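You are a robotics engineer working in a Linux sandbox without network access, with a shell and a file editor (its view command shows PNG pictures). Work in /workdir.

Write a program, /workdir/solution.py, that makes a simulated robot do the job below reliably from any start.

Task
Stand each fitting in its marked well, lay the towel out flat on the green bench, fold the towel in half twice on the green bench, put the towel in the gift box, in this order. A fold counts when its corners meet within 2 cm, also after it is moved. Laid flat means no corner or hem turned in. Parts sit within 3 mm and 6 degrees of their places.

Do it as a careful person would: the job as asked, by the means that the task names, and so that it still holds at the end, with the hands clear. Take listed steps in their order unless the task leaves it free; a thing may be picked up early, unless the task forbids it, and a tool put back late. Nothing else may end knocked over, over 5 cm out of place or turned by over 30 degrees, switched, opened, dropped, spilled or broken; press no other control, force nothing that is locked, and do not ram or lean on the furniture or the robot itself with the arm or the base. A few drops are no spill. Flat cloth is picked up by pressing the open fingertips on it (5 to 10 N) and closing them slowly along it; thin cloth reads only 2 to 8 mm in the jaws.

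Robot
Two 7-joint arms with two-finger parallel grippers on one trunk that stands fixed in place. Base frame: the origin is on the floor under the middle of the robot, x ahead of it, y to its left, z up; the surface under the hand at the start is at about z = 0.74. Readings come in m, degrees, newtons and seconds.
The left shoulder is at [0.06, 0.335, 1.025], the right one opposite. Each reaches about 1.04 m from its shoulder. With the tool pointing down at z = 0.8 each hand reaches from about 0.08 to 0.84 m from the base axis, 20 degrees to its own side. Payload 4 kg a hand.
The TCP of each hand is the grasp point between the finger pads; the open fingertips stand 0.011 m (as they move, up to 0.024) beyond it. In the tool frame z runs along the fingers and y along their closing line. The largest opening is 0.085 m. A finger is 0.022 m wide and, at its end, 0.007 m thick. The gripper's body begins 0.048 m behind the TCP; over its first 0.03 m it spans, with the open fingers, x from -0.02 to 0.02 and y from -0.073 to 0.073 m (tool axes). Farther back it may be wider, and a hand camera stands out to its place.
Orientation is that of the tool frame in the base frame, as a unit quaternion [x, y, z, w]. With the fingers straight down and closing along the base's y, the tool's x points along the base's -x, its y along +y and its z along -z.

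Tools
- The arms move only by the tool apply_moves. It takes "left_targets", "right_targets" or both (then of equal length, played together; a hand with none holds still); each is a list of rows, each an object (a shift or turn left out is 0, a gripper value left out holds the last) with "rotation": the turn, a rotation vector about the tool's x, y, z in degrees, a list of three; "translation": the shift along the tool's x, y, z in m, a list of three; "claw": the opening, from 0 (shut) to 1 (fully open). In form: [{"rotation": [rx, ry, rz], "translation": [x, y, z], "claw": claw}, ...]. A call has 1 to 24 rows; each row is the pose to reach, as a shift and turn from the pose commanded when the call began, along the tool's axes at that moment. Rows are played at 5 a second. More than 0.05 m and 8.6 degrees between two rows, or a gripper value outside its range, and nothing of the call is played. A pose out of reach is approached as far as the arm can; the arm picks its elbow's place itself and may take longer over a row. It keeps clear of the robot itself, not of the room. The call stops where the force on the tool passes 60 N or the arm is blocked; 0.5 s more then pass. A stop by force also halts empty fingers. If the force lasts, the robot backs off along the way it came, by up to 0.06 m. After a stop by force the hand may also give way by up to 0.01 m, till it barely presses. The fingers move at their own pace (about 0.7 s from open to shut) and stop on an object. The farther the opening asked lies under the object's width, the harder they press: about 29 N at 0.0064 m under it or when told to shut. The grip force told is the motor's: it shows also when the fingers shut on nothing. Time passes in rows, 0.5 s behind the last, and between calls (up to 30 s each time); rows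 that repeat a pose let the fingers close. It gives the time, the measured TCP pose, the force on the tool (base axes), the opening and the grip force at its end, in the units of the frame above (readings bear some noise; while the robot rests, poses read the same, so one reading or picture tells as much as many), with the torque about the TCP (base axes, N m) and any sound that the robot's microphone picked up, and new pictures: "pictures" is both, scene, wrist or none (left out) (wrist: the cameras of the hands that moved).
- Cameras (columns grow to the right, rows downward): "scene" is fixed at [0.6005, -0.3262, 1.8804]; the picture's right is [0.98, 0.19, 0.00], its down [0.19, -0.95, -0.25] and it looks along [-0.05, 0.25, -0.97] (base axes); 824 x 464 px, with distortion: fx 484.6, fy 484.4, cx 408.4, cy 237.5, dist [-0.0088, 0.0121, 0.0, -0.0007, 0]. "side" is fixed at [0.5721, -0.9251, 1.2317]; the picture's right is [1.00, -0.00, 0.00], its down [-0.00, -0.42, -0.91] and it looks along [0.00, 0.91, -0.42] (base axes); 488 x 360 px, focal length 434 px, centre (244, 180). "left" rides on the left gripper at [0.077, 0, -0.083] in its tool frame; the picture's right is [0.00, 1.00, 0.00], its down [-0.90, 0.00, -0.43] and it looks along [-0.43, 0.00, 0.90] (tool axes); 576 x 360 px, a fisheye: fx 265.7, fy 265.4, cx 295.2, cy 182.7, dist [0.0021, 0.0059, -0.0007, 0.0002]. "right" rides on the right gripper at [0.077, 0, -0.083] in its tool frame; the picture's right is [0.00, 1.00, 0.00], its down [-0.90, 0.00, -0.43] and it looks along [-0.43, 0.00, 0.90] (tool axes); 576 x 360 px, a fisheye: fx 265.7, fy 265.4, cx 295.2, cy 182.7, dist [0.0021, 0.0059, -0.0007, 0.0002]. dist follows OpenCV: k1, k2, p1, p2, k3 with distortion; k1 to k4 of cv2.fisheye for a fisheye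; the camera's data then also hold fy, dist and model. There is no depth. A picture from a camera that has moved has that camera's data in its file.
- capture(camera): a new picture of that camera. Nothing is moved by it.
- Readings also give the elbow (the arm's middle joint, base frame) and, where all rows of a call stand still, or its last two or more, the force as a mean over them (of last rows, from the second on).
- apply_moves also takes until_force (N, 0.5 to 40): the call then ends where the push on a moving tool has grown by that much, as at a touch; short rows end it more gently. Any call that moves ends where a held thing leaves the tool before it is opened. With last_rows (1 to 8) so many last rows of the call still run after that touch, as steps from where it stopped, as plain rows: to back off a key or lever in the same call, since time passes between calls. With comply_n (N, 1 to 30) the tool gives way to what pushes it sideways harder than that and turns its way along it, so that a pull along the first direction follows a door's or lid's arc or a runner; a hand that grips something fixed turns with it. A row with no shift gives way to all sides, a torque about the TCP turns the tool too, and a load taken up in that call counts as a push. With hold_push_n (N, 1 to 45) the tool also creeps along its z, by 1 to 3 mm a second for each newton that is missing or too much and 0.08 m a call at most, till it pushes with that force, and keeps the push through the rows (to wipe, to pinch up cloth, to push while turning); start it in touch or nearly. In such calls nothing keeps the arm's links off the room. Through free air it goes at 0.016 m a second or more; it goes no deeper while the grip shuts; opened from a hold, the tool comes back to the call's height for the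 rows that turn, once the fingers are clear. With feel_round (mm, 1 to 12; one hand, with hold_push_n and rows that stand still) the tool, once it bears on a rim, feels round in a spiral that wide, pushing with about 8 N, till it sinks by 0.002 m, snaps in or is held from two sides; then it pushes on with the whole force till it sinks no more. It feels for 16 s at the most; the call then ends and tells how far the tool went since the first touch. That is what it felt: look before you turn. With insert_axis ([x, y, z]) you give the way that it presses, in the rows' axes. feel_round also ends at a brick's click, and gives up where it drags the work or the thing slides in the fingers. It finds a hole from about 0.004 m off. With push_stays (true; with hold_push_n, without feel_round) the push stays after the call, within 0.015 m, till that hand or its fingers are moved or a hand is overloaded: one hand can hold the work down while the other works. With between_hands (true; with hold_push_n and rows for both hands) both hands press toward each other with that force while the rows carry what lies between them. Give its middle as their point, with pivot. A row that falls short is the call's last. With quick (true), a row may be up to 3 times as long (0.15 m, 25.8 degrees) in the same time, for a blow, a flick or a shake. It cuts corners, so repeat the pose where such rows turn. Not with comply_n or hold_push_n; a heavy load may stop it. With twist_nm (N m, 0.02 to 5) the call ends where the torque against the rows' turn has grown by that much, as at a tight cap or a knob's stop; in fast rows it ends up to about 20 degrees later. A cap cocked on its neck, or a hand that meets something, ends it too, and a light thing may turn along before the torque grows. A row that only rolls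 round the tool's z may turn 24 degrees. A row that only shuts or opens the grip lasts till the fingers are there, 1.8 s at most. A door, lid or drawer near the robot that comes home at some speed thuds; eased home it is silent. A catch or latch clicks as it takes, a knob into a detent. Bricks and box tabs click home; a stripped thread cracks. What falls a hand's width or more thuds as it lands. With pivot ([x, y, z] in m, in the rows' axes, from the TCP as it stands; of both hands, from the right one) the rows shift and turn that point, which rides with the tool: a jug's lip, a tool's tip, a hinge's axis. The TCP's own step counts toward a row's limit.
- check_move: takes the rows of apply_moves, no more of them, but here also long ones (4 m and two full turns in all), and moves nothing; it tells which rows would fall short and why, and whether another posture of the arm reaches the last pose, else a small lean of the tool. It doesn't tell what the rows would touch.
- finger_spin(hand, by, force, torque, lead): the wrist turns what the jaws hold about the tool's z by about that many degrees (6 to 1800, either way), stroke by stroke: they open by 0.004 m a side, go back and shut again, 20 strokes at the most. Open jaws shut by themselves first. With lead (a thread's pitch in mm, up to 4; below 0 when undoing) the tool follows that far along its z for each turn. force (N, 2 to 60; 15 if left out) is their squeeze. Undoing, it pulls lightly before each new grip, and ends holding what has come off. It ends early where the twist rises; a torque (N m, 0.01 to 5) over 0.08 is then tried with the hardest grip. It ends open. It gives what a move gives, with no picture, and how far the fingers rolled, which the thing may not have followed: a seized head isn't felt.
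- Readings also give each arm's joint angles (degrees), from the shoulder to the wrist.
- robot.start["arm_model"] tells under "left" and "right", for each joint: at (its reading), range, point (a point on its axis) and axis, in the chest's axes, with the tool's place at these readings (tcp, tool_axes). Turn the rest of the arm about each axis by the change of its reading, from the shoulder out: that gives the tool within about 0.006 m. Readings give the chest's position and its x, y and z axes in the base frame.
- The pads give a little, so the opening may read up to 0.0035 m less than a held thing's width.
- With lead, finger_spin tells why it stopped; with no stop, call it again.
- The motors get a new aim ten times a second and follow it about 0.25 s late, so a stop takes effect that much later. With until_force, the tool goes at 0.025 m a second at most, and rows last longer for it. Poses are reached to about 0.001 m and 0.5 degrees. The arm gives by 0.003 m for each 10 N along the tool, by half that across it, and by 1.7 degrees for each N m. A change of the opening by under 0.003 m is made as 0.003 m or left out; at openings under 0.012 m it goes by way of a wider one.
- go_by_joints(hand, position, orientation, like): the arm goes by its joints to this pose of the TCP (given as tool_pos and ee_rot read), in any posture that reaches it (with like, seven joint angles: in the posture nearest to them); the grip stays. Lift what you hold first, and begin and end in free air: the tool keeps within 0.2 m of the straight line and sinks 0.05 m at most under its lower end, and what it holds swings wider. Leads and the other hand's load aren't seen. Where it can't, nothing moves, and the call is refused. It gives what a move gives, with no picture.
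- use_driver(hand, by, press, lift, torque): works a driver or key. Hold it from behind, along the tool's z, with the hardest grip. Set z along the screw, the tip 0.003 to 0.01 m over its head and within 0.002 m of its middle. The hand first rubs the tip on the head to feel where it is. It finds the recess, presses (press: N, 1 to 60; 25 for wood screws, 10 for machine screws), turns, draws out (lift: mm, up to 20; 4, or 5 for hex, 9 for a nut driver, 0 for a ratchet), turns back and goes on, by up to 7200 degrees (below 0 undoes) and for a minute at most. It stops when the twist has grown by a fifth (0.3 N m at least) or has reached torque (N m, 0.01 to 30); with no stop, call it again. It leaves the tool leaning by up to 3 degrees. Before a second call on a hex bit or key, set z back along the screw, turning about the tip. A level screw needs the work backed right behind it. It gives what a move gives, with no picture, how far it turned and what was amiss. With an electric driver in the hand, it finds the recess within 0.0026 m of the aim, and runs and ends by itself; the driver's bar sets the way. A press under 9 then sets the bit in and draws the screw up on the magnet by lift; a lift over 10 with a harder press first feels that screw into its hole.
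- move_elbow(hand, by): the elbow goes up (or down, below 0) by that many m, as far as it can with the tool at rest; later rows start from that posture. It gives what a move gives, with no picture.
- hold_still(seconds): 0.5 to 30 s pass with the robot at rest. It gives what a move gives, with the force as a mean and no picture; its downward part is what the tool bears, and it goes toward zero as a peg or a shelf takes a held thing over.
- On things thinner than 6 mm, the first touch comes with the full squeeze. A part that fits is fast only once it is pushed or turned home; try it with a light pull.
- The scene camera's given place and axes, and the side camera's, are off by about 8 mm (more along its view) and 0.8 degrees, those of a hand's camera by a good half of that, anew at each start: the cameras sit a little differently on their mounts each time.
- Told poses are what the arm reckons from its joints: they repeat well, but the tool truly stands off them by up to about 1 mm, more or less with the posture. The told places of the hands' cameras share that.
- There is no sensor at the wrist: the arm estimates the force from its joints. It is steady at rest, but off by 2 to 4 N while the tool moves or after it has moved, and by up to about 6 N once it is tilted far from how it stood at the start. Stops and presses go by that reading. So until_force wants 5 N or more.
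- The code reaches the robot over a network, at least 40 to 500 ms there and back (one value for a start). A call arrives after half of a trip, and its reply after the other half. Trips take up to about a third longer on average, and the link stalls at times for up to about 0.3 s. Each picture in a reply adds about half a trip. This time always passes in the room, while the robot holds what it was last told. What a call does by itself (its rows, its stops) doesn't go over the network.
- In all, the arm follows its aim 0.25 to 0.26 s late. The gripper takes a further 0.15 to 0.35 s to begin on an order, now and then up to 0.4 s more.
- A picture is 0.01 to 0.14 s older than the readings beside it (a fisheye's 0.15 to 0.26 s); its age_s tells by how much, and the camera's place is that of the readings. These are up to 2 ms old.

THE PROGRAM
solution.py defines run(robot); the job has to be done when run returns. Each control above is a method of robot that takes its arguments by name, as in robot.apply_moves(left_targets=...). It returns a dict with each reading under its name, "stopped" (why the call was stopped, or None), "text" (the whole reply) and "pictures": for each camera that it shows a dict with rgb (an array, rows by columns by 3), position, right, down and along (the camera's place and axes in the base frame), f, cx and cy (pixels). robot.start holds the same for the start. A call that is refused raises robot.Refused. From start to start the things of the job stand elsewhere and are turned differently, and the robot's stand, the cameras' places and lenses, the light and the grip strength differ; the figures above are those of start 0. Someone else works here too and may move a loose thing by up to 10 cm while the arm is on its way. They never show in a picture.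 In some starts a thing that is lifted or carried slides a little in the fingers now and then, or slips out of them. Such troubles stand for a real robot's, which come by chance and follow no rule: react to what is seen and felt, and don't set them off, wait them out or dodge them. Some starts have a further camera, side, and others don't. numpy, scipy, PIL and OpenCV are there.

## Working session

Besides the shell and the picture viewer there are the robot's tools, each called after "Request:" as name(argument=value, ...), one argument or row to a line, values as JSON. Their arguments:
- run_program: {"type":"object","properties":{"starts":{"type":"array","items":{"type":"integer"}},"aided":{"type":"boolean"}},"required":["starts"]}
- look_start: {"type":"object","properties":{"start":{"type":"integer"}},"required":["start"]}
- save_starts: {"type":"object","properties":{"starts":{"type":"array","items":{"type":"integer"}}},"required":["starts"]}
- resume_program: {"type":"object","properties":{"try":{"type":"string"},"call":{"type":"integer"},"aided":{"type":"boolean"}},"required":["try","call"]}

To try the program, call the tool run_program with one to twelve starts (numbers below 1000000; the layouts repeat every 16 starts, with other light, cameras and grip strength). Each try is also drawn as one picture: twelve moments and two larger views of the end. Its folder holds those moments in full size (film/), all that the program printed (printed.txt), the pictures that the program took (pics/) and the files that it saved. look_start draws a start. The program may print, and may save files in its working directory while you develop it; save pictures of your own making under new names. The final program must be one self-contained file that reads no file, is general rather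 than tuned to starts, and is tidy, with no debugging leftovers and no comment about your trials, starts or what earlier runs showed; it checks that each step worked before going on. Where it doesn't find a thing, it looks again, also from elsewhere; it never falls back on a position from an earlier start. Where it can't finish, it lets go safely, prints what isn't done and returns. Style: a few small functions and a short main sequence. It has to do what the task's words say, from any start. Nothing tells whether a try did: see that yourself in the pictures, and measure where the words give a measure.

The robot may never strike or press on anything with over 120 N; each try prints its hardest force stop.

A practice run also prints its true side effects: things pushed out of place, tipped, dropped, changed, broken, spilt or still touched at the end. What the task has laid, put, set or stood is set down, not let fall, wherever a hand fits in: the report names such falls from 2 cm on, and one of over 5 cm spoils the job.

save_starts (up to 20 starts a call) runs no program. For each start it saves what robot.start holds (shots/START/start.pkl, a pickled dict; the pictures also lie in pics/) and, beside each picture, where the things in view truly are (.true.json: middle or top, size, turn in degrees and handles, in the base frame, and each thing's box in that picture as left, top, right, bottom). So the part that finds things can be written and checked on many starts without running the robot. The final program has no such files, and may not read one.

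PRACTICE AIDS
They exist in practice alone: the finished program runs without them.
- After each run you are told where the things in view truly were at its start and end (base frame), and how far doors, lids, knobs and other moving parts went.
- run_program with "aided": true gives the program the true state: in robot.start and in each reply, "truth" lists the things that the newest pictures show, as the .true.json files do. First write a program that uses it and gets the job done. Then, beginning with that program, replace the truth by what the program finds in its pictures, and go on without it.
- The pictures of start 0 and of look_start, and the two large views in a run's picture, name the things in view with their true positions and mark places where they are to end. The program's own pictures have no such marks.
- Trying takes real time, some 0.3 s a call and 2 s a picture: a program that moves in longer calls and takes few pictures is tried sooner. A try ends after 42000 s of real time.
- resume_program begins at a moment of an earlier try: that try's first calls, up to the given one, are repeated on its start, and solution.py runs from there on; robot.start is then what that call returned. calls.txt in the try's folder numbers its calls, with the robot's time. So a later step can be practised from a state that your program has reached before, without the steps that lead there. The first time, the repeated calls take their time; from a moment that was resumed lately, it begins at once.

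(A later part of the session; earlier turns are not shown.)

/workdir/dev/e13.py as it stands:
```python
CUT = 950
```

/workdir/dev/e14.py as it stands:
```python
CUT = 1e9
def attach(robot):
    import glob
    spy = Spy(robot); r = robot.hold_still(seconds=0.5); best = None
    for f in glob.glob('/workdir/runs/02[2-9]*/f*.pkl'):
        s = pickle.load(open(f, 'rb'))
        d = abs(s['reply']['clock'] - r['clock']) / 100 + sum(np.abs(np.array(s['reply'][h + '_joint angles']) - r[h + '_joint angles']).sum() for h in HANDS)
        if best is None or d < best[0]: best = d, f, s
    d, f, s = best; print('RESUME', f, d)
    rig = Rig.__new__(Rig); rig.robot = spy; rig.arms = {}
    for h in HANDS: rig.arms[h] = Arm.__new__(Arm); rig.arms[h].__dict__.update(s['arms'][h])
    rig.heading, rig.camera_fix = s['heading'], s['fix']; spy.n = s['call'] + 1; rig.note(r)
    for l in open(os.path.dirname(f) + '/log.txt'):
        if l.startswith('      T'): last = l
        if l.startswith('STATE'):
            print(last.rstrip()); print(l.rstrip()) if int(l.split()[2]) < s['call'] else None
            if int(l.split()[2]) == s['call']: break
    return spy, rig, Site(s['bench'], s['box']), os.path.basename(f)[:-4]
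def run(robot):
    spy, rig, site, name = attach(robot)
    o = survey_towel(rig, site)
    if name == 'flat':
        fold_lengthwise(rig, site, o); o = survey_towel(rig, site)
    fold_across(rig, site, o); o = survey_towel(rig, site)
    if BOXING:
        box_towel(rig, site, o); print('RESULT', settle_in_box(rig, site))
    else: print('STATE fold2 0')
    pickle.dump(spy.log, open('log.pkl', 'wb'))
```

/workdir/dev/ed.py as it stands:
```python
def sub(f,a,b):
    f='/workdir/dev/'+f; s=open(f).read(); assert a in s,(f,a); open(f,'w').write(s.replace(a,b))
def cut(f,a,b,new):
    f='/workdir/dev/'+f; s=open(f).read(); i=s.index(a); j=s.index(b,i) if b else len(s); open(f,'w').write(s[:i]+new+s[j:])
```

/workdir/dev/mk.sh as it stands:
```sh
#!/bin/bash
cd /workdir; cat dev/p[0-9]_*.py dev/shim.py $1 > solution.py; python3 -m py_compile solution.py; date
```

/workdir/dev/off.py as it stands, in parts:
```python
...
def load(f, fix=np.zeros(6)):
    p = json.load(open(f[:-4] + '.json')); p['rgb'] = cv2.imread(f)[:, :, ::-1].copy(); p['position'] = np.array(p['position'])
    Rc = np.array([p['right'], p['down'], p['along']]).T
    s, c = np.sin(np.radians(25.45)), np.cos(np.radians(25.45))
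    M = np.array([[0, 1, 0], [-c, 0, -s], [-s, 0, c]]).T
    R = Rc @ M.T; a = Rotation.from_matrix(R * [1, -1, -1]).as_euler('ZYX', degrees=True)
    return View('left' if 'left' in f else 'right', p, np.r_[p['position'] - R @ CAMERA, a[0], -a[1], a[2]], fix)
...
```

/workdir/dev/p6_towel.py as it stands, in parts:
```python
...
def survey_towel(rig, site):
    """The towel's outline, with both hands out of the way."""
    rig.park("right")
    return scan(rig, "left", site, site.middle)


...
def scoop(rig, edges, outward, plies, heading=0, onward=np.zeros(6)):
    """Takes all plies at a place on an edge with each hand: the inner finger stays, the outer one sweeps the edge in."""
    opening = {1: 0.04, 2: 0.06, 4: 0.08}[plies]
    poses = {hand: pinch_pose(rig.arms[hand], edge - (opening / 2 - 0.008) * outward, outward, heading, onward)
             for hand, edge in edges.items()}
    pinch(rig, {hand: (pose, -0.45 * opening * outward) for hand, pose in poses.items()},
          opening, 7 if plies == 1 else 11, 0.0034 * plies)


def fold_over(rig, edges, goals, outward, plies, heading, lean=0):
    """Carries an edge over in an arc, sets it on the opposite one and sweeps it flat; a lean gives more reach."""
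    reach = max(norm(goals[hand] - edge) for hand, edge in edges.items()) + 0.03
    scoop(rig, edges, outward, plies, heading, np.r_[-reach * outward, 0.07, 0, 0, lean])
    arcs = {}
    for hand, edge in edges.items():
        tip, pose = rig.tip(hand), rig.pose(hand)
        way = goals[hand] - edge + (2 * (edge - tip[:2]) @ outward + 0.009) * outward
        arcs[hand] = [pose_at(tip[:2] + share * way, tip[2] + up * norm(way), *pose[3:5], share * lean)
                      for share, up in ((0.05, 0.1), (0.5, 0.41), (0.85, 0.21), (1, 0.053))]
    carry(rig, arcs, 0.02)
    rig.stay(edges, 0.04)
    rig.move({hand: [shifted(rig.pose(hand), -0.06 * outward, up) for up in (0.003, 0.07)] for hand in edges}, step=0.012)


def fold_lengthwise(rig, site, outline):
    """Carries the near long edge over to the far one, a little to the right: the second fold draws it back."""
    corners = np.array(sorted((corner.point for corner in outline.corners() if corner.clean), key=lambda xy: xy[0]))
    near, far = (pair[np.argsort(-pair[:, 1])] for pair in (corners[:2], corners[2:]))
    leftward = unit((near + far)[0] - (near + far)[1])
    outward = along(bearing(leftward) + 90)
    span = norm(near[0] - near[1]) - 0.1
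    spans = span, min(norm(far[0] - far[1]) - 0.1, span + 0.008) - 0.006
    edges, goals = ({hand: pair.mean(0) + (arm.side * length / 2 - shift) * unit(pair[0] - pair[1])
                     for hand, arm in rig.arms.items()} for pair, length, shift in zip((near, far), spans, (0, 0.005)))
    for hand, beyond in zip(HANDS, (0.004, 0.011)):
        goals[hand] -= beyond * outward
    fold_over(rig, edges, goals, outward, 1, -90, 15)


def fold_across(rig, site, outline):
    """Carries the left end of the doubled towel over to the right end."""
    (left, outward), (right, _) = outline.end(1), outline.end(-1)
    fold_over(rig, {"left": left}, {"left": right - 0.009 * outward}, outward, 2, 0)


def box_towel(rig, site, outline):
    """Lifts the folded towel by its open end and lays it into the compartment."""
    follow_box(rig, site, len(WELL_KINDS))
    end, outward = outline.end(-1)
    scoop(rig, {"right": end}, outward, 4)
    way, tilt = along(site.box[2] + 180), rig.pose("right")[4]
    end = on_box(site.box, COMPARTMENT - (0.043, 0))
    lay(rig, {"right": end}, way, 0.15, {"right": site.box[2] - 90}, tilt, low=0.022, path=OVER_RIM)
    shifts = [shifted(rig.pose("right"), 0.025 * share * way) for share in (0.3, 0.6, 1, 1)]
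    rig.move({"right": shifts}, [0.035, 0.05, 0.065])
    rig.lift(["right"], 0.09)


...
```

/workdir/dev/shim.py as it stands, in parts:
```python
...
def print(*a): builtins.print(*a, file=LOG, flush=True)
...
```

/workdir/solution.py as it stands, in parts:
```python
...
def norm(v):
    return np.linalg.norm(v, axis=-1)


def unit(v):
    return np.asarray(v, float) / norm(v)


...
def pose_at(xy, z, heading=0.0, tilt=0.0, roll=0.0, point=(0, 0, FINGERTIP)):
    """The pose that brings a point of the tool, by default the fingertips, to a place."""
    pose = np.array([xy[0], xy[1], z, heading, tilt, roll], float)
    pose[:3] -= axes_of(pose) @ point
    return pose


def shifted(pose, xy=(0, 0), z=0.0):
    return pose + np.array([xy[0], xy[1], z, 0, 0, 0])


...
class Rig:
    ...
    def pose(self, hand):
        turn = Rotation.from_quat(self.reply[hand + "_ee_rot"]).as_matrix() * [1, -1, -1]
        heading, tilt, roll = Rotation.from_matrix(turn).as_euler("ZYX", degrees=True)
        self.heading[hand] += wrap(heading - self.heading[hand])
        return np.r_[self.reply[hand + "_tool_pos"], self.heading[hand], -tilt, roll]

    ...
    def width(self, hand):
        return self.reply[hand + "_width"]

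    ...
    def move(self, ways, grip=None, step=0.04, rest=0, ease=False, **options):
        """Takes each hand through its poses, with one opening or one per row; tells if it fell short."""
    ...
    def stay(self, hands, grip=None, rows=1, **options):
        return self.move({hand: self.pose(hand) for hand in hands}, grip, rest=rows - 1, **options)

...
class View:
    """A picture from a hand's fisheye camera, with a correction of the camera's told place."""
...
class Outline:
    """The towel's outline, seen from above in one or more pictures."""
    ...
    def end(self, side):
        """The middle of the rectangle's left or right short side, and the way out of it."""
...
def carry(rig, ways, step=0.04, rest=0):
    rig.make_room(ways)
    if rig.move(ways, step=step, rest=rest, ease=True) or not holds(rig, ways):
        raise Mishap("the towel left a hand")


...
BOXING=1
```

```bash
cd /workdir; cat > /tmp/ed3.py <<'E'
import sys; sys.path.insert(0,'/workdir/dev')
from ed import *
cut('p6_towel.py','def fold_over','def fold_lengthwise','''def fold_over(rig, edges, goals, outward, plies, heading, lean=0):
    """Carries an edge over in an arc, sets it on the opposite one and sweeps it flat; a lean gives more reach.

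    Two plies that don't read as a loop in the jaws have ridden up a finger: their flap is shorter, so they go farther.
    """
    reach = max(norm(goals[hand] - edge) for hand, edge in edges.items()) + 0.03
    scoop(rig, edges, outward, plies, heading, np.r_[-reach * outward, 0.07, 0, 0, lean])
    starts = {hand: (rig.tip(hand), rig.pose(hand)[3:5]) for hand in edges}

    def arc(hand, stations, farther=0.0):
        tip, angles = starts[hand]
        way = goals[hand] - edges[hand] + (2 * (edges[hand] - tip[:2]) @ outward + 0.009 - farther) * outward
        return [pose_at(tip[:2] + share * way, tip[2] + up * norm(way), *angles, share * lean) for share, up in stations]

    carry(rig, {hand: arc(hand, ((0.05, 0.1), (0.5, 0.39))) for hand in edges}, 0.02)
    farther = 0.011 if plies == 2 and not 0.0079 < rig.width("left") < 0.009 else 0.0
    carry(rig, {hand: arc(hand, ((0.85, 0.21), (1, 0.053)), farther) for hand in edges}, 0.02)
    rig.stay(edges, 0.04)
    rig.move({hand: [shifted(rig.pose(hand), -0.06 * outward, up) for up in (0.003, 0.07)] for hand in edges}, step=0.012)


''')
cut('p6_towel.py','def fold_across','def box_towel','''def fold_across(rig, site, outline):
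    """Carries the left end of the doubled towel over to the right end, by the towel's own length: plies may stick out."""
    (left, outward), (right, _) = outline.end(1), outline.end(-1)
    fold_over(rig, {"left": left}, {"left": left + 0.397 * unit(right - left)}, outward, 2, 0)


''')
E
python3 /tmp/ed3.py
cat > dev/mk14.sh <<'E'
#!/bin/bash
# boxing, sed script
cd /workdir; (cat dev/p[0-9]_*.py dev/shim.py dev/e14.py; echo "BOXING=$1") | sed "$2" > solution.py; python3 -m py_compile solution.py; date
E
python3 - <<'E'
s=open('/workdir/dev/e14.py').read()
s=s.replace('''    o = survey_towel(rig, site)
    if name''','''    if name == 'fold1':
        import json
        d = os.path.dirname(RESUMED[0]); pics = [int(l.split()[0]) for l in open(d + '/log.txt') if 'PIC' in l and 'look' in l and int(l.split()[0]) < spy.n][-2:]
        L = dict(pickle.load(open(d + '/log.pkl', 'rb'))); V = []; now = rig.reply
        for n in pics:
            p = json.load(open(d + '/v/%03d_left.json' % n)); p['rgb'] = cv2.imread(d + '/v/%03d_left.png' % n)[:, :, ::-1].copy(); p['position'] = np.array(p['position'])
            rig.reply = L[n]; V.append(View('left', p, rig.pose('left'), rig.camera_fix['left']))
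        rig.reply = now; o = Outline(V, site.bench)
    else: o = survey_towel(rig, site)
    if name''').replace("print('RESUME', f, d)","print('RESUME', f, d); RESUMED.append(f)").replace("CUT = 1e9","CUT = 1e9; RESUMED = []").replace('''fold_across(rig, site, o); o = survey_towel(rig, site)
    if BOXING:
''','''fold_across(rig, site, o)
    if BOXING:
        o = survey_towel(rig, site)
''').replace("else: print('STATE fold2 0')","else: rig.robot.capture(camera='scene'); print('STATE fold2 0')").replace("'/workdir/runs/02[2-9]*/f*.pkl'","'/workdir/runs/022*/f*.pkl'")
open('/workdir/dev/e14.py','w').write(s)
E
bash dev/mk14.sh 0 ''
```

```text
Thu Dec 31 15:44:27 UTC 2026
```

Request:
resume_program(
  try="022_start72",
  call=203,
  aided=true,
)

```text
start 72: the program ran to its end; ended at 509 s after 12 calls; force stops 0; side effects: none; picture: runs/024_start72/film.png
truly, at the start (base frame, m): bath plug middle [0.648, 0.031, 0.757], turned -93.0 degrees; drain strainer middle [0.557, -0.078, 0.758], turned -97.0 degrees; suction hook middle [0.65, -0.161, 0.759], turned 119.0 degrees; suction hook middle [0.652, -0.375, 0.759], turned -91.0 degrees; towel middle [0.391, 0.192, 0.764], its own corners [[0.339, 0.301, 0.752], [0.401, 0.225, 0.743], [0.519, 0.104, 0.751], [0.382, 0.27, 0.767]], 22% lying open; green bench top [0.485, 0.02, 0.74], turned -90.0 degrees; gift box top [0.345, -0.158, 0.744], turned -90.0 degrees; gift box middle [0.345, -0.195, 0.757], turned -90.0 degrees
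truly, at the end (base frame, m): bath plug middle [0.252, -0.289, 0.761], turned -20.0 degrees; drain strainer middle [0.312, -0.289, 0.762], turned -23.0 degrees; suction hook middle [0.372, -0.288, 0.763], turned 171.0 degrees; suction hook middle [0.43, -0.288, 0.763], turned -107.0 degrees; towel middle [0.614, 0.075, 0.752], its own corners [[0.681, -0.019, 0.75], [0.682, -0.017, 0.745], [0.682, -0.01, 0.763], [0.679, -0.025, 0.755]], 26% lying open; green bench top [0.485, 0.02, 0.74], turned -90.0 degrees; gift box top [0.345, -0.158, 0.744], turned -90.0 degrees; gift box middle [0.345, -0.195, 0.757], turned -90.0 degrees
```

```bash
cd /workdir; d=$(ls -d runs/* | tail -1); cut -c1-150 $d/log.txt | tail -22; python3 /tmp/h7.py $d; python3 /tmp/g1.py $d
```

```text
STATE flat 185
      T [[.681 -.019 .753] [.682 -.017 .747] [.669 .374 .743] [.67 .365 .753]] 0.51 0.761
205 0s(3) _scene  PIC
      T [[.681 -.019 .753] [.682 -.017 .747] [.669 .374 .743] [.67 .365 .753]] 0.51 0.761
STATE fold1 205
206 484s(8) travel<pinch L 0.6040 0.3547 0.8734 h2 t0 r-6 w60.4 F-1,-0,-1  
207 486s(4) pinch<scoop L 0.6040 0.3562 0.7980 h2 t0 r-6 w60.4 F0,-0,-0  
208 489s(11) pinch<scoop L 0.6049 0.3547 0.7630 h2 t0 r-6 w60.4 F-0,-0,2 !10 (left hand): the force on the tool changed by as much as  
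209 493s(39) pinch<scoop L 0.6078 0.3325 0.7697 h2 t0 r-9 w10.1 F-0,4,11  
      T [[.681 -.012 .753] [.682 -.01 .747] [.661 .356 .766] [.667 .334 .781]] 0.47 0.781
210 494s(16) pinch<scoop L 0.6075 0.3261 0.7742 h2 t-0 r-0 w8.4 F1,0,4  
      T [[.681 -.012 .753] [.682 -.01 .747] [.661 .352 .772] [.666 .331 .785]] 0.47 0.785
211 499s(44) carry<fold_over L 0.6099 0.1820 0.8816 h2 t-1 r0 w7.6 F-2,-0,-0  
      T [[.681 -.012 .753] [.682 -.01 .747] [.671 .198 .869] [.671 .171 .89]] 0.32 0.891
212 503s(43) carry<fold_over L 0.6165 0.0249 0.7900 h2 t-0 r-0 w7.6 F-1,1,2  
      T [[.681 -.018 .752] [.681 -.016 .746] [.676 .043 .782] [.678 .013 .799]] 0.25 0.8
213 505s(15) fold_over<fold_across L 0.6162 0.0244 0.7901 h2 t-0 r-0 w40.5 F-1,0,1  
      T [[.681 -.019 .752] [.681 -.017 .746] [.68 .01 .787] [.678 -.003 .79]] 0.25 0.793
214 508s(21) fold_over<fold_across L 0.6179 -0.0352 0.8604 h2 t-0 r-0 w40.5 F0,0,-2  
      T [[.681 -.019 .75] [.682 -.017 .745] [.682 -.01 .763] [.679 -.025 .755]] 0.26 0.78
215 0s(3)   PIC
STATE fold2 0
024t72 op60 w 8.4/ 7.6 | t-hand 19 3-t  -9 z0  23 Fz 11| scoop dy t-22 3-34 z t 32 3 45 bdy  7| hand-b  41  t(-18,42) 3( 12,59) | open t( 15,47) 3( 28,50)| 2:  2 3:  8 t: -7
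runs/024_start72 flat len near 393 far 392 wid r 265 l 273 skew -4 -3
    f1 over r  -1 l   1  out r   2 l  -9  z [ 7. 13. 13.  3.] moved [[14.0, 1.0], [0.0, 0.0]]
    fold2  lat  -1  -3   0  len   2   8  -7  z  0  5 10 18 max 15
```

```bash
cd /workdir; sed -i 's/(1, 0.053)), farther)/(1, 0.046)), farther)/' dev/p6_towel.py; bash dev/mk14.sh 0 's/opening \/ 2 - 0.008/opening \/ 2 - 0.003/'
```

```text
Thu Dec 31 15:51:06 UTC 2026
```

Request:
resume_program(
  try="022_start72",
  call=203,
  aided=true,
)

```text
start 72: the program ran to its end; ended at 508 s after 12 calls; force stops 0; side effects: none; picture: runs/025_start72/film.png
truly, at the start (base frame, m): bath plug middle [0.648, 0.031, 0.757], turned -93.0 degrees; drain strainer middle [0.557, -0.078, 0.758], turned -97.0 degrees; suction hook middle [0.65, -0.161, 0.759], turned 119.0 degrees; suction hook middle [0.652, -0.375, 0.759], turned -91.0 degrees; towel middle [0.391, 0.192, 0.764], its own corners [[0.339, 0.301, 0.752], [0.401, 0.225, 0.743], [0.519, 0.104, 0.751], [0.382, 0.27, 0.767]], 22% lying open; green bench top [0.485, 0.02, 0.74], turned -90.0 degrees; gift box top [0.345, -0.158, 0.744], turned -90.0 degrees; gift box middle [0.345, -0.195, 0.757], turned -90.0 degrees
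truly, at the end (base frame, m): bath plug middle [0.252, -0.289, 0.761], turned -20.0 degrees; drain strainer middle [0.312, -0.289, 0.762], turned -23.0 degrees; suction hook middle [0.372, -0.288, 0.763], turned 171.0 degrees; suction hook middle [0.43, -0.288, 0.763], turned -107.0 degrees; towel middle [0.615, 0.073, 0.752], its own corners [[0.683, -0.021, 0.75], [0.683, -0.02, 0.745], [0.687, -0.011, 0.764], [0.68, -0.022, 0.756]], 27% lying open; green bench top [0.485, 0.02, 0.74], turned -90.0 degrees; gift box top [0.345, -0.158, 0.744], turned -90.0 degrees; gift box middle [0.345, -0.195, 0.757], turned -90.0 degrees
```

```bash
cd /workdir; bash dev/mk14.sh 0 's/opening \/ 2 - 0.008/opening \/ 2 - 0.013/'
```

```text
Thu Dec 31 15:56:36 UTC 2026
```

Request:
resume_program(
  try="022_start72",
  call=203,
  aided=true,
)

```text
start 72: the program ran to its end; ended at 509 s after 12 calls; force stops 0; side effects: none; picture: runs/026_start72/film.png
truly, at the start (base frame, m): bath plug middle [0.648, 0.031, 0.757], turned -93.0 degrees; drain strainer middle [0.557, -0.078, 0.758], turned -97.0 degrees; suction hook middle [0.65, -0.161, 0.759], turned 119.0 degrees; suction hook middle [0.652, -0.375, 0.759], turned -91.0 degrees; towel middle [0.391, 0.192, 0.764], its own corners [[0.339, 0.301, 0.752], [0.401, 0.225, 0.743], [0.519, 0.104, 0.751], [0.382, 0.27, 0.767]], 22% lying open; green bench top [0.485, 0.02, 0.74], turned -90.0 degrees; gift box top [0.345, -0.158, 0.744], turned -90.0 degrees; gift box middle [0.345, -0.195, 0.757], turned -90.0 degrees
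truly, at the end (base frame, m): bath plug middle [0.252, -0.289, 0.761], turned -20.0 degrees; drain strainer middle [0.312, -0.289, 0.762], turned -23.0 degrees; suction hook middle [0.372, -0.288, 0.763], turned 171.0 degrees; suction hook middle [0.43, -0.288, 0.763], turned -107.0 degrees; towel middle [0.614, 0.074, 0.752], its own corners [[0.68, -0.02, 0.75], [0.681, -0.019, 0.745], [0.681, -0.013, 0.764], [0.679, -0.027, 0.756]], 26% lying open; green bench top [0.485, 0.02, 0.74], turned -90.0 degrees; gift box top [0.345, -0.158, 0.744], turned -90.0 degrees; gift box middle [0.345, -0.195, 0.757], turned -90.0 degrees
```

```bash
cd /workdir; bash dev/mk14.sh 0 's/2: 0.06, 4/2: 0.075, 4/'
```

```text
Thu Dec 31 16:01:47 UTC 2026
```

Request:
resume_program(
  try="022_start72",
  call=203,
  aided=true,
)

```text
start 72: the program ran to its end; ended at 508 s after 12 calls; force stops 0; side effects: none; picture: runs/027_start72/film.png
truly, at the start (base frame, m): bath plug middle [0.648, 0.031, 0.757], turned -93.0 degrees; drain strainer middle [0.557, -0.078, 0.758], turned -97.0 degrees; suction hook middle [0.65, -0.161, 0.759], turned 119.0 degrees; suction hook middle [0.652, -0.375, 0.759], turned -91.0 degrees; towel middle [0.391, 0.192, 0.764], its own corners [[0.339, 0.301, 0.752], [0.401, 0.225, 0.743], [0.519, 0.104, 0.751], [0.382, 0.27, 0.767]], 22% lying open; green bench top [0.485, 0.02, 0.74], turned -90.0 degrees; gift box top [0.345, -0.158, 0.744], turned -90.0 degrees; gift box middle [0.345, -0.195, 0.757], turned -90.0 degrees
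truly, at the end (base frame, m): bath plug middle [0.252, -0.289, 0.761], turned -20.0 degrees; drain strainer middle [0.312, -0.289, 0.762], turned -23.0 degrees; suction hook middle [0.372, -0.288, 0.763], turned 171.0 degrees; suction hook middle [0.43, -0.288, 0.763], turned -107.0 degrees; towel middle [0.614, 0.083, 0.752], its own corners [[0.682, -0.014, 0.751], [0.682, -0.012, 0.745], [0.688, 0.006, 0.764], [0.679, -0.01, 0.757]], 27% lying open; green bench top [0.485, 0.02, 0.74], turned -90.0 degrees; gift box top [0.345, -0.158, 0.744], turned -90.0 degrees; gift box middle [0.345, -0.195, 0.757], turned -90.0 degrees
```

```bash
cd /workdir; d=$(ls -d runs/* | tail -3); python3 /tmp/h7.py $d -u; python3 /tmp/g1.py $d | grep fold2; grep -h "carry<" $(for x in $d; do echo $x/log.txt; done)
```

```text
025t72 op60 w 8.0/ 8.0 | t-hand 24 3-t  -9 z0  23 Fz 11| scoop dy t-12 3-21 z t  8 3 49 bdy  5| hand-b  60  t(-39,30) 3( 11,70) | open t(-14,40) 3( 19,58)| 2:  1 3:  2 t: -9
026t72 op60 w 7.6/ 7.2 | t-hand 14 3-t  -9 z0  23 Fz 11| scoop dy t-15 3-30 z t 33 3 49 bdy  7| hand-b  39  t(-18,41) 3( 16,56) | open t( 18,44) 3( 31,45)| 2:  1 3:  8 t: -6
027t72 op76 w 8.0/ 8.0 | t-hand 27 3-t  -9 z0  19 Fz 11| scoop dy t-25 3-26 z t  9 3 23 bdy  9| hand-b  64  t(-36,32) 3(-21,42) | open t(-16,42) 3(  6,45)| 2:  2 3: -2 t:-18
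    fold2  lat   0  -3   4  len   1   2  -9  z  0  5 11 19 max 13
    fold2  lat  -1  -2   0  len   1   8  -6  z  0  5 11 19 max 14
    fold2  lat   0  -3   6  len   2  -2 -18  z  0  6 12 19 max 21
211 497s(51) carry<fold_over L 0.6108 0.1808 0.8795 h1 t-1 r0 w8.0 F-1,-0,-2  
212 501s(57) carry<fold_over L 0.6159 0.0416 0.7881 h1 t0 r-0 w8.0 F-0,2,5  
211 499s(49) carry<fold_over L 0.6107 0.1806 0.8867 h2 t-1 r0 w7.2 F-1,0,-2  
212 503s(45) carry<fold_over L 0.6163 0.0209 0.7879 h2 t-0 r0 w7.2 F-1,1,2  
211 499s(51) carry<fold_over L 0.6109 0.1809 0.8709 h2 t-0 r0 w8.0 F-1,-0,-2  
212 502s(42) carry<fold_over L 0.6163 0.0513 0.7849 h2 t-0 r0 w8.0 F-1,1,3  
```

```bash
cd /workdir; echo "CUT = 1100" > dev/e13.py; for k in 0 2 4; do python3 /tmp/t9.py $k f; done 2>&1 | cut -c1-200 | awk '/MISHAP|jump|^0\.|Error|Trace/ || ($4+0<0.016 && $2=="t")'; bash dev/mk.sh dev/e13.py
```

```text
0.485 0.02
  MISHAP fold1 the towel is out of reach ['fold_lengthwise', 'fold_over', 'scoop', 'pinch_pose']
0.56 0.07
0.635 0.12
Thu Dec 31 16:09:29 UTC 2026
```

Request:
run_program(
  starts=[74,75,76,77,78,79,80,81,82,83,84,85],
  aided=true,
)

```text
start 74: the program ran to its end; ended at 1144 s after 570 calls; force stops 0; side effects: none; picture: runs/028_start74/film.png
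truly, at the start (base frame, m): bath plug middle [0.622, -0.223, 0.757], turned -114.0 degrees; drain strainer middle [0.688, 0.052, 0.758], turned -93.0 degrees; suction hook middle [0.747, -0.215, 0.759], turned 21.0 degrees; suction hook middle [0.723, -0.072, 0.759], turned -9.0 degrees; towel middle [0.432, 0.233, 0.764], its own corners [[0.328, 0.307, 0.749], [0.455, 0.315, 0.743], [0.539, 0.272, 0.743], [0.369, 0.302, 0.77]], 23% lying open; green bench top [0.585, 0.12, 0.74], turned -90.0 degrees; gift box top [0.445, -0.058, 0.744], turned -90.0 degrees; gift box middle [0.445, -0.095, 0.757], turned -90.0 degrees
truly, at the end (base frame, m): bath plug middle [0.353, -0.191, 0.761], turned -39.0 degrees; drain strainer middle [0.413, -0.189, 0.762], turned -131.0 degrees; suction hook middle [0.531, -0.19, 0.763], turned 27.0 degrees; suction hook middle [0.473, -0.189, 0.763], turned -10.0 degrees; towel middle [0.443, 0.292, 0.743], its own corners [[0.55, 0.497, 0.748], [0.283, 0.472, 0.743], [0.32, 0.092, 0.743], [0.59, 0.106, 0.743]], 97% lying open; green bench top [0.585, 0.12, 0.74], turned -90.0 degrees; gift box top [0.445, -0.059, 0.744], turned -90.0 degrees; gift box middle [0.445, -0.096, 0.757], turned -90.0 degrees; banded plush roll middle [0.635, -0.6, 0.767], turned 0.0 degrees

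start 75: the program ran to its end; ended at 1198 s after 571 calls; force stops 0; side effects: none; picture: runs/028_start75/film.png
truly, at the start (base frame, m): bath plug middle [0.516, 0.043, 0.757], turned -132.0 degrees; drain strainer middle [0.625, 0.013, 0.758], turned -92.0 degrees; suction hook middle [0.688, -0.246, 0.759], turned -13.0 degrees; suction hook middle [0.734, -0.105, 0.759], turned 48.0 degrees; towel middle [0.401, 0.25, 0.764], its own corners [[0.345, 0.358, 0.758], [0.413, 0.284, 0.744], [0.527, 0.159, 0.752], [0.394, 0.315, 0.772]], 23% lying open; green bench top [0.535, 0.07, 0.74], turned -90.0 degrees; gift box top [0.395, -0.108, 0.744], turned -90.0 degrees; gift box middle [0.395, -0.145, 0.757], turned -90.0 degrees
truly, at the end (base frame, m): bath plug middle [0.302, -0.241, 0.761], turned -60.0 degrees; drain strainer middle [0.362, -0.241, 0.762], turned -46.0 degrees; suction hook middle [0.422, -0.24, 0.763], turned -38.0 degrees; suction hook middle [0.48, -0.241, 0.763], turned 42.0 degrees; towel middle [0.542, 0.23, 0.747], its own corners [[0.607, 0.46, 0.765], [0.403, 0.33, 0.744], [0.614, -0.002, 0.743], [0.511, 0.144, 0.743]], 56% lying open; green bench top [0.535, 0.07, 0.74], turned -90.0 degrees; gift box top [0.395, -0.11, 0.744], turned -90.0 degrees; gift box middle [0.395, -0.147, 0.757], turned -90.0 degrees

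start 76: the program ran to its end; ended at 1004 s after 502 calls; force stops 0; side effects: none; picture: runs/028_start76/film.png
truly, at the start (base frame, m): bath plug middle [0.579, -0.004, 0.757], turned 45.0 degrees; drain strainer middle [0.645, -0.202, 0.758], turned 170.0 degrees; suction hook middle [0.706, -0.27, 0.759], turned -166.0 degrees; suction hook middle [0.651, -0.022, 0.759], turned 23.0 degrees; towel middle [0.451, 0.118, 0.768], its own corners [[0.43, 0.218, 0.743], [0.459, 0.146, 0.744], [0.556, 0.039, 0.743], [0.454, 0.215, 0.743]], 20% lying open; green bench top [0.535, 0.02, 0.74], turned -90.0 degrees; gift box top [0.395, -0.158, 0.744], turned -90.0 degrees; gift box middle [0.395, -0.195, 0.757], turned -90.0 degrees
truly, at the end (base frame, m): bath plug middle [0.302, -0.29, 0.761], turned 113.0 degrees; drain strainer middle [0.363, -0.289, 0.762], turned -134.0 degrees; suction hook middle [0.48, -0.289, 0.763], turned -166.0 degrees; suction hook middle [0.422, -0.289, 0.763], turned -27.0 degrees; towel middle [0.367, -0.158, 0.757], its own corners [[0.284, -0.219, 0.779], [0.276, -0.217, 0.755], [0.281, -0.224, 0.752], [0.28, -0.217, 0.747]], 25% lying open; green bench top [0.535, 0.02, 0.74], turned -90.0 degrees; gift box top [0.395, -0.158, 0.744], turned -90.0 degrees; gift box middle [0.395, -0.195, 0.757], turned -90.0 degrees

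start 77: the program ran to its end; ended at 1105 s after 567 calls; force stops 0; side effects: none; picture: runs/028_start77/film.png
truly, at the start (base frame, m): bath plug middle [0.629, -0.172, 0.757], turned 11.0 degrees; drain strainer middle [0.663, 0.08, 0.758], turned -82.0 degrees; suction hook middle [0.797, -0.27, 0.759], turned 164.0 degrees; suction hook middle [0.68, 0.005, 0.759], turned -82.0 degrees; towel middle [0.521, 0.265, 0.765], its own corners [[0.51, 0.377, 0.744], [0.534, 0.3, 0.744], [0.635, 0.181, 0.747], [0.511, 0.37, 0.757]], 20% lying open; green bench top [0.585, 0.07, 0.74], turned -90.0 degrees; gift box top [0.445, -0.108, 0.744], turned -90.0 degrees; gift box middle [0.445, -0.145, 0.757], turned -90.0 degrees
truly, at the end (base frame, m): bath plug middle [0.352, -0.24, 0.761], turned 87.0 degrees; drain strainer middle [0.411, -0.24, 0.762], turned -72.0 degrees; suction hook middle [0.53, -0.239, 0.763], turned 169.0 degrees; suction hook middle [0.473, -0.239, 0.763], turned -132.0 degrees; towel middle [0.457, 0.243, 0.743], its own corners [[0.32, 0.437, 0.743], [0.591, 0.438, 0.743], [0.583, 0.041, 0.743], [0.314, 0.051, 0.746]], 99% lying open; green bench top [0.585, 0.07, 0.74], turned -90.0 degrees; gift box top [0.445, -0.108, 0.744], turned -90.0 degrees; gift box middle [0.445, -0.145, 0.757], turned -90.0 degrees

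start 78: the program ran to its end; ended at 209 s after 78 calls; force stops 0; side effects: none; picture: runs/028_start78/film.png
truly, at the start (base frame, m): bath plug middle [0.636, -0.016, 0.757], turned -62.0 degrees; drain strainer middle [0.807, -0.262, 0.758], turned 7.0 degrees; suction hook middle [0.719, -0.023, 0.759], turned 145.0 degrees; suction hook middle [0.685, -0.107, 0.759], turned 148.0 degrees; towel middle [0.527, 0.107, 0.766], its own corners [[0.449, 0.195, 0.754], [0.541, 0.142, 0.743], [0.653, 0.102, 0.743], [0.497, 0.196, 0.756]], 20% lying open; green bench top [0.635, 0.02, 0.74], turned -90.0 degrees; gift box top [0.495, -0.158, 0.744], turned -90.0 degrees; gift box middle [0.495, -0.195, 0.757], turned -90.0 degrees
truly, at the end (base frame, m): bath plug middle [0.636, -0.016, 0.757], turned -62.0 degrees; drain strainer middle [0.807, -0.262, 0.758], turned 7.0 degrees; suction hook middle [0.719, -0.023, 0.759], turned 145.0 degrees; suction hook middle [0.685, -0.107, 0.759], turned 148.0 degrees; towel middle [0.527, 0.107, 0.766], its own corners [[0.449, 0.195, 0.754], [0.541, 0.142, 0.743], [0.653, 0.102, 0.743], [0.497, 0.196, 0.756]], 20% lying open; green bench top [0.635, 0.02, 0.74], turned -90.0 degrees; gift box top [0.495, -0.158, 0.744], turned -90.0 degrees; gift box middle [0.495, -0.195, 0.757], turned -90.0 degrees

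start 79: the program ran to its end; ended at 1149 s after 575 calls; force stops 0; side effects: none; picture: runs/028_start79/film.png
truly, at the start (base frame, m): bath plug middle [0.584, -0.041, 0.757], turned -67.0 degrees; drain strainer middle [0.621, 0.132, 0.758], turned 148.0 degrees; suction hook middle [0.472, 0.042, 0.759], turned 46.0 degrees; suction hook middle [0.599, -0.18, 0.759], turned 157.0 degrees; towel middle [0.464, 0.247, 0.765], its own corners [[0.439, 0.353, 0.743], [0.474, 0.279, 0.743], [0.581, 0.171, 0.743], [0.465, 0.353, 0.743]], 21% lying open; green bench top [0.535, 0.07, 0.74], turned -90.0 degrees; gift box top [0.395, -0.108, 0.744], turned -90.0 degrees; gift box middle [0.395, -0.145, 0.757], turned -90.0 degrees
truly, at the end (base frame, m): bath plug middle [0.303, -0.24, 0.761], turned 15.0 degrees; drain strainer middle [0.363, -0.24, 0.762], turned -174.0 degrees; suction hook middle [0.481, -0.24, 0.763], turned 19.0 degrees; suction hook middle [0.422, -0.239, 0.763], turned 126.0 degrees; towel middle [0.44, 0.239, 0.747], its own corners [[0.332, 0.088, 0.743], [0.595, 0.064, 0.749], [0.477, 0.432, 0.743], [0.314, 0.409, 0.747]], 79% lying open; green bench top [0.535, 0.07, 0.74], turned -90.0 degrees; gift box top [0.395, -0.109, 0.744], turned -90.0 degrees; gift box middle [0.395, -0.146, 0.757], turned -90.0 degrees

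start 80: the program ran to its end; ended at 1162 s after 524 calls; force stops 0; side effects: none; picture: runs/028_start80/film.png
truly, at the start (base frame, m): bath plug middle [0.707, 0.07, 0.757], turned -26.0 degrees; drain strainer middle [0.691, -0.107, 0.758], turned 112.0 degrees; suction hook middle [0.777, -0.276, 0.759], turned -121.0 degrees; suction hook middle [0.761, -0.069, 0.759], turned 162.0 degrees; towel middle [0.485, 0.258, 0.765], its own corners [[0.466, 0.373, 0.743], [0.498, 0.294, 0.743], [0.605, 0.2, 0.746], [0.473, 0.363, 0.761]], 20% lying open; green bench top [0.585, 0.07, 0.74], turned -90.0 degrees; gift box top [0.445, -0.108, 0.744], turned -90.0 degrees; gift box middle [0.445, -0.145, 0.757], turned -90.0 degrees
truly, at the end (base frame, m): bath plug middle [0.352, -0.24, 0.761], turned 20.0 degrees; drain strainer middle [0.413, -0.24, 0.762], turned 139.0 degrees; suction hook middle [0.53, -0.239, 0.763], turned -115.0 degrees; suction hook middle [0.473, -0.24, 0.763], turned 155.0 degrees; towel middle [0.534, 0.235, 0.752], its own corners [[0.634, 0.046, 0.749], [0.537, 0.16, 0.742], [0.634, 0.44, 0.765], [0.422, 0.31, 0.769]], 45% lying open; green bench top [0.585, 0.07, 0.74], turned -90.0 degrees; gift box top [0.445, -0.108, 0.744], turned -90.0 degrees; gift box middle [0.445, -0.145, 0.757], turned -90.0 degrees

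start 81: the program ran to its end; ended at 1260 s after 650 calls; force stops 0; side effects: none; picture: runs/028_start81/film.png
truly, at the start (base frame, m): bath plug middle [0.747, -0.232, 0.757], turned 98.0 degrees; drain strainer middle [0.648, -0.079, 0.758], turned -112.0 degrees; suction hook middle [0.728, -0.123, 0.759], turned 32.0 degrees; suction hook middle [0.71, -0.322, 0.759], turned -139.0 degrees; towel middle [0.406, 0.135, 0.771], its own corners [[0.311, 0.205, 0.753], [0.41, 0.173, 0.743], [0.518, 0.165, 0.743], [0.346, 0.204, 0.762]], 19% lying open; green bench top [0.535, 0.02, 0.74], turned -90.0 degrees; gift box top [0.395, -0.158, 0.744], turned -90.0 degrees; gift box middle [0.395, -0.195, 0.757], turned -90.0 degrees
truly, at the end (base frame, m): bath plug middle [0.302, -0.288, 0.761], turned -166.0 degrees; drain strainer middle [0.362, -0.289, 0.762], turned -67.0 degrees; suction hook middle [0.48, -0.288, 0.763], turned -52.0 degrees; suction hook middle [0.422, -0.289, 0.763], turned -162.0 degrees; towel middle [0.435, 0.123, 0.759], its own corners [[0.455, 0.025, 0.743], [0.486, 0.047, 0.75], [0.429, 0.017, 0.757], [0.443, 0.02, 0.744]], 23% lying open; green bench top [0.535, 0.02, 0.74], turned -90.0 degrees; gift box top [0.395, -0.158, 0.744], turned -90.0 degrees; gift box middle [0.395, -0.195, 0.757], turned -90.0 degrees

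start 82: the program ran to its end; ended at 1318 s after 646 calls; force stops 0; side effects: none; picture: runs/028_start82/film.png
truly, at the start (base frame, m): bath plug middle [0.523, -0.317, 0.757], turned 5.0 degrees; drain strainer middle [0.533, -0.138, 0.758], turned -120.0 degrees; suction hook middle [0.539, -0.009, 0.759], turned 90.0 degrees; suction hook middle [0.602, -0.302, 0.759], turned 143.0 degrees; towel middle [0.356, 0.125, 0.768], its own corners [[0.334, 0.23, 0.743], [0.366, 0.154, 0.743], [0.461, 0.036, 0.743], [0.37, 0.212, 0.75]], 19% lying open; green bench top [0.485, 0.02, 0.74], turned -90.0 degrees; gift box top [0.345, -0.158, 0.744], turned -90.0 degrees; gift box middle [0.345, -0.195, 0.757], turned -90.0 degrees
truly, at the end (base frame, m): bath plug middle [0.253, -0.29, 0.761], turned 137.0 degrees; drain strainer middle [0.312, -0.289, 0.762], turned -36.0 degrees; suction hook middle [0.372, -0.289, 0.763], turned 128.0 degrees; suction hook middle [0.431, -0.289, 0.763], turned 115.0 degrees; towel middle [0.45, 0.197, 0.743], its own corners [[0.579, -0.002, 0.743], [0.314, -0.003, 0.743], [0.31, 0.388, 0.743], [0.585, 0.393, 0.743]], 99% lying open; green bench top [0.485, 0.02, 0.74], turned -90.0 degrees; gift box top [0.345, -0.158, 0.744], turned -90.0 degrees; gift box middle [0.345, -0.195, 0.757], turned -90.0 degrees

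start 83: the program ran to its end; ended at 918 s after 446 calls; force stops 0; side effects: none; picture: runs/028_start83/film.png
truly, at the start (base frame, m): bath plug middle [0.545, -0.243, 0.757], turned 0.0 degrees; drain strainer middle [0.576, -0.017, 0.758], turned 106.0 degrees; suction hook middle [0.574, -0.153, 0.759], turned -145.0 degrees; suction hook middle [0.704, -0.162, 0.759], turned -70.0 degrees; towel middle [0.426, 0.246, 0.772], its own corners [[0.333, 0.313, 0.748], [0.438, 0.29, 0.743], [0.534, 0.273, 0.743], [0.37, 0.324, 0.761]], 19% lying open; green bench top [0.485, 0.07, 0.74], turned -90.0 degrees; gift box top [0.345, -0.108, 0.744], turned -90.0 degrees; gift box middle [0.345, -0.145, 0.757], turned -90.0 degrees
truly, at the end (base frame, m): bath plug middle [0.253, -0.24, 0.761], turned 105.0 degrees; drain strainer middle [0.313, -0.24, 0.762], turned -175.0 degrees; suction hook middle [0.372, -0.24, 0.763], turned -87.0 degrees; suction hook middle [0.43, -0.239, 0.763], turned -131.0 degrees; towel middle [0.317, -0.105, 0.758], its own corners [[0.226, -0.163, 0.752], [0.226, -0.17, 0.775], [0.227, -0.144, 0.747], [0.228, -0.161, 0.747]], 25% lying open; green bench top [0.485, 0.07, 0.74], turned -90.0 degrees; gift box top [0.345, -0.108, 0.744], turned -90.0 degrees; gift box middle [0.345, -0.145, 0.757], turned -90.0 degrees; banded plush roll middle [0.535, -0.65, 0.767], turned 0.0 degrees

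start 84: the program ran to its end; ended at 1132 s after 559 calls; force stops 0; side effects: none; picture: runs/028_start84/film.png
truly, at the start (base frame, m): bath plug middle [0.692, 0.077, 0.757], turned -51.0 degrees; drain strainer middle [0.64, -0.077, 0.758], turned -99.0 degrees; suction hook middle [0.7, -0.19, 0.759], turned -103.0 degrees; suction hook middle [0.645, -0.291, 0.759], turned -110.0 degrees; towel middle [0.442, 0.174, 0.768], its own corners [[0.346, 0.248, 0.753], [0.447, 0.217, 0.743], [0.552, 0.208, 0.743], [0.385, 0.253, 0.761]], 19% lying open; green bench top [0.585, 0.02, 0.74], turned -90.0 degrees; gift box top [0.445, -0.158, 0.744], turned -90.0 degrees; gift box middle [0.445, -0.195, 0.757], turned -90.0 degrees
truly, at the end (base frame, m): bath plug middle [0.353, -0.29, 0.761], turned -13.0 degrees; drain strainer middle [0.412, -0.289, 0.762], turned -84.0 degrees; suction hook middle [0.531, -0.288, 0.763], turned -111.0 degrees; suction hook middle [0.472, -0.289, 0.763], turned -108.0 degrees; towel middle [0.529, 0.196, 0.743], its own corners [[0.674, 0.006, 0.748], [0.404, -0.007, 0.743], [0.394, 0.389, 0.743], [0.659, 0.397, 0.743]], 100% lying open; green bench top [0.585, 0.02, 0.74], turned -90.0 degrees; gift box top [0.445, -0.158, 0.744], turned -90.0 degrees; gift box middle [0.445, -0.195, 0.757], turned -90.0 degrees

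start 85: the program ran to its end; ended at 674 s after 322 calls; force stops 0; side effects: none; picture: runs/028_start85/film.png
truly, at the start (base frame, m): bath plug middle [0.57, -0.116, 0.757], turned 45.0 degrees; drain strainer middle [0.643, -0.358, 0.758], turned -65.0 degrees; suction hook middle [0.676, -0.072, 0.759], turned -123.0 degrees; suction hook middle [0.585, -0.293, 0.759], turned 91.0 degrees; towel middle [0.423, 0.106, 0.763], its own corners [[0.371, 0.215, 0.755], [0.428, 0.147, 0.745], [0.566, 0.056, 0.748], [0.399, 0.171, 0.783]], 24% lying open; green bench top [0.485, 0.02, 0.74], turned -90.0 degrees; gift box top [0.345, -0.158, 0.744], turned -90.0 degrees; gift box middle [0.345, -0.195, 0.757], turned -90.0 degrees
truly, at the end (base frame, m): bath plug middle [0.253, -0.29, 0.761], turned 125.0 degrees; drain strainer middle [0.312, -0.289, 0.762], turned 38.0 degrees; suction hook middle [0.373, -0.29, 0.763], turned -78.0 degrees; suction hook middle [0.432, -0.29, 0.763], turned 64.0 degrees; towel middle [0.317, -0.152, 0.757], its own corners [[0.229, -0.218, 0.753], [0.229, -0.219, 0.747], [0.247, -0.204, 0.787], [0.226, -0.221, 0.757]], 26% lying open; green bench top [0.485, 0.02, 0.74], turned -90.0 degrees; gift box top [0.345, -0.158, 0.744], turned -90.0 degrees; gift box middle [0.345, -0.195, 0.757], turned -90.0 degrees
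```

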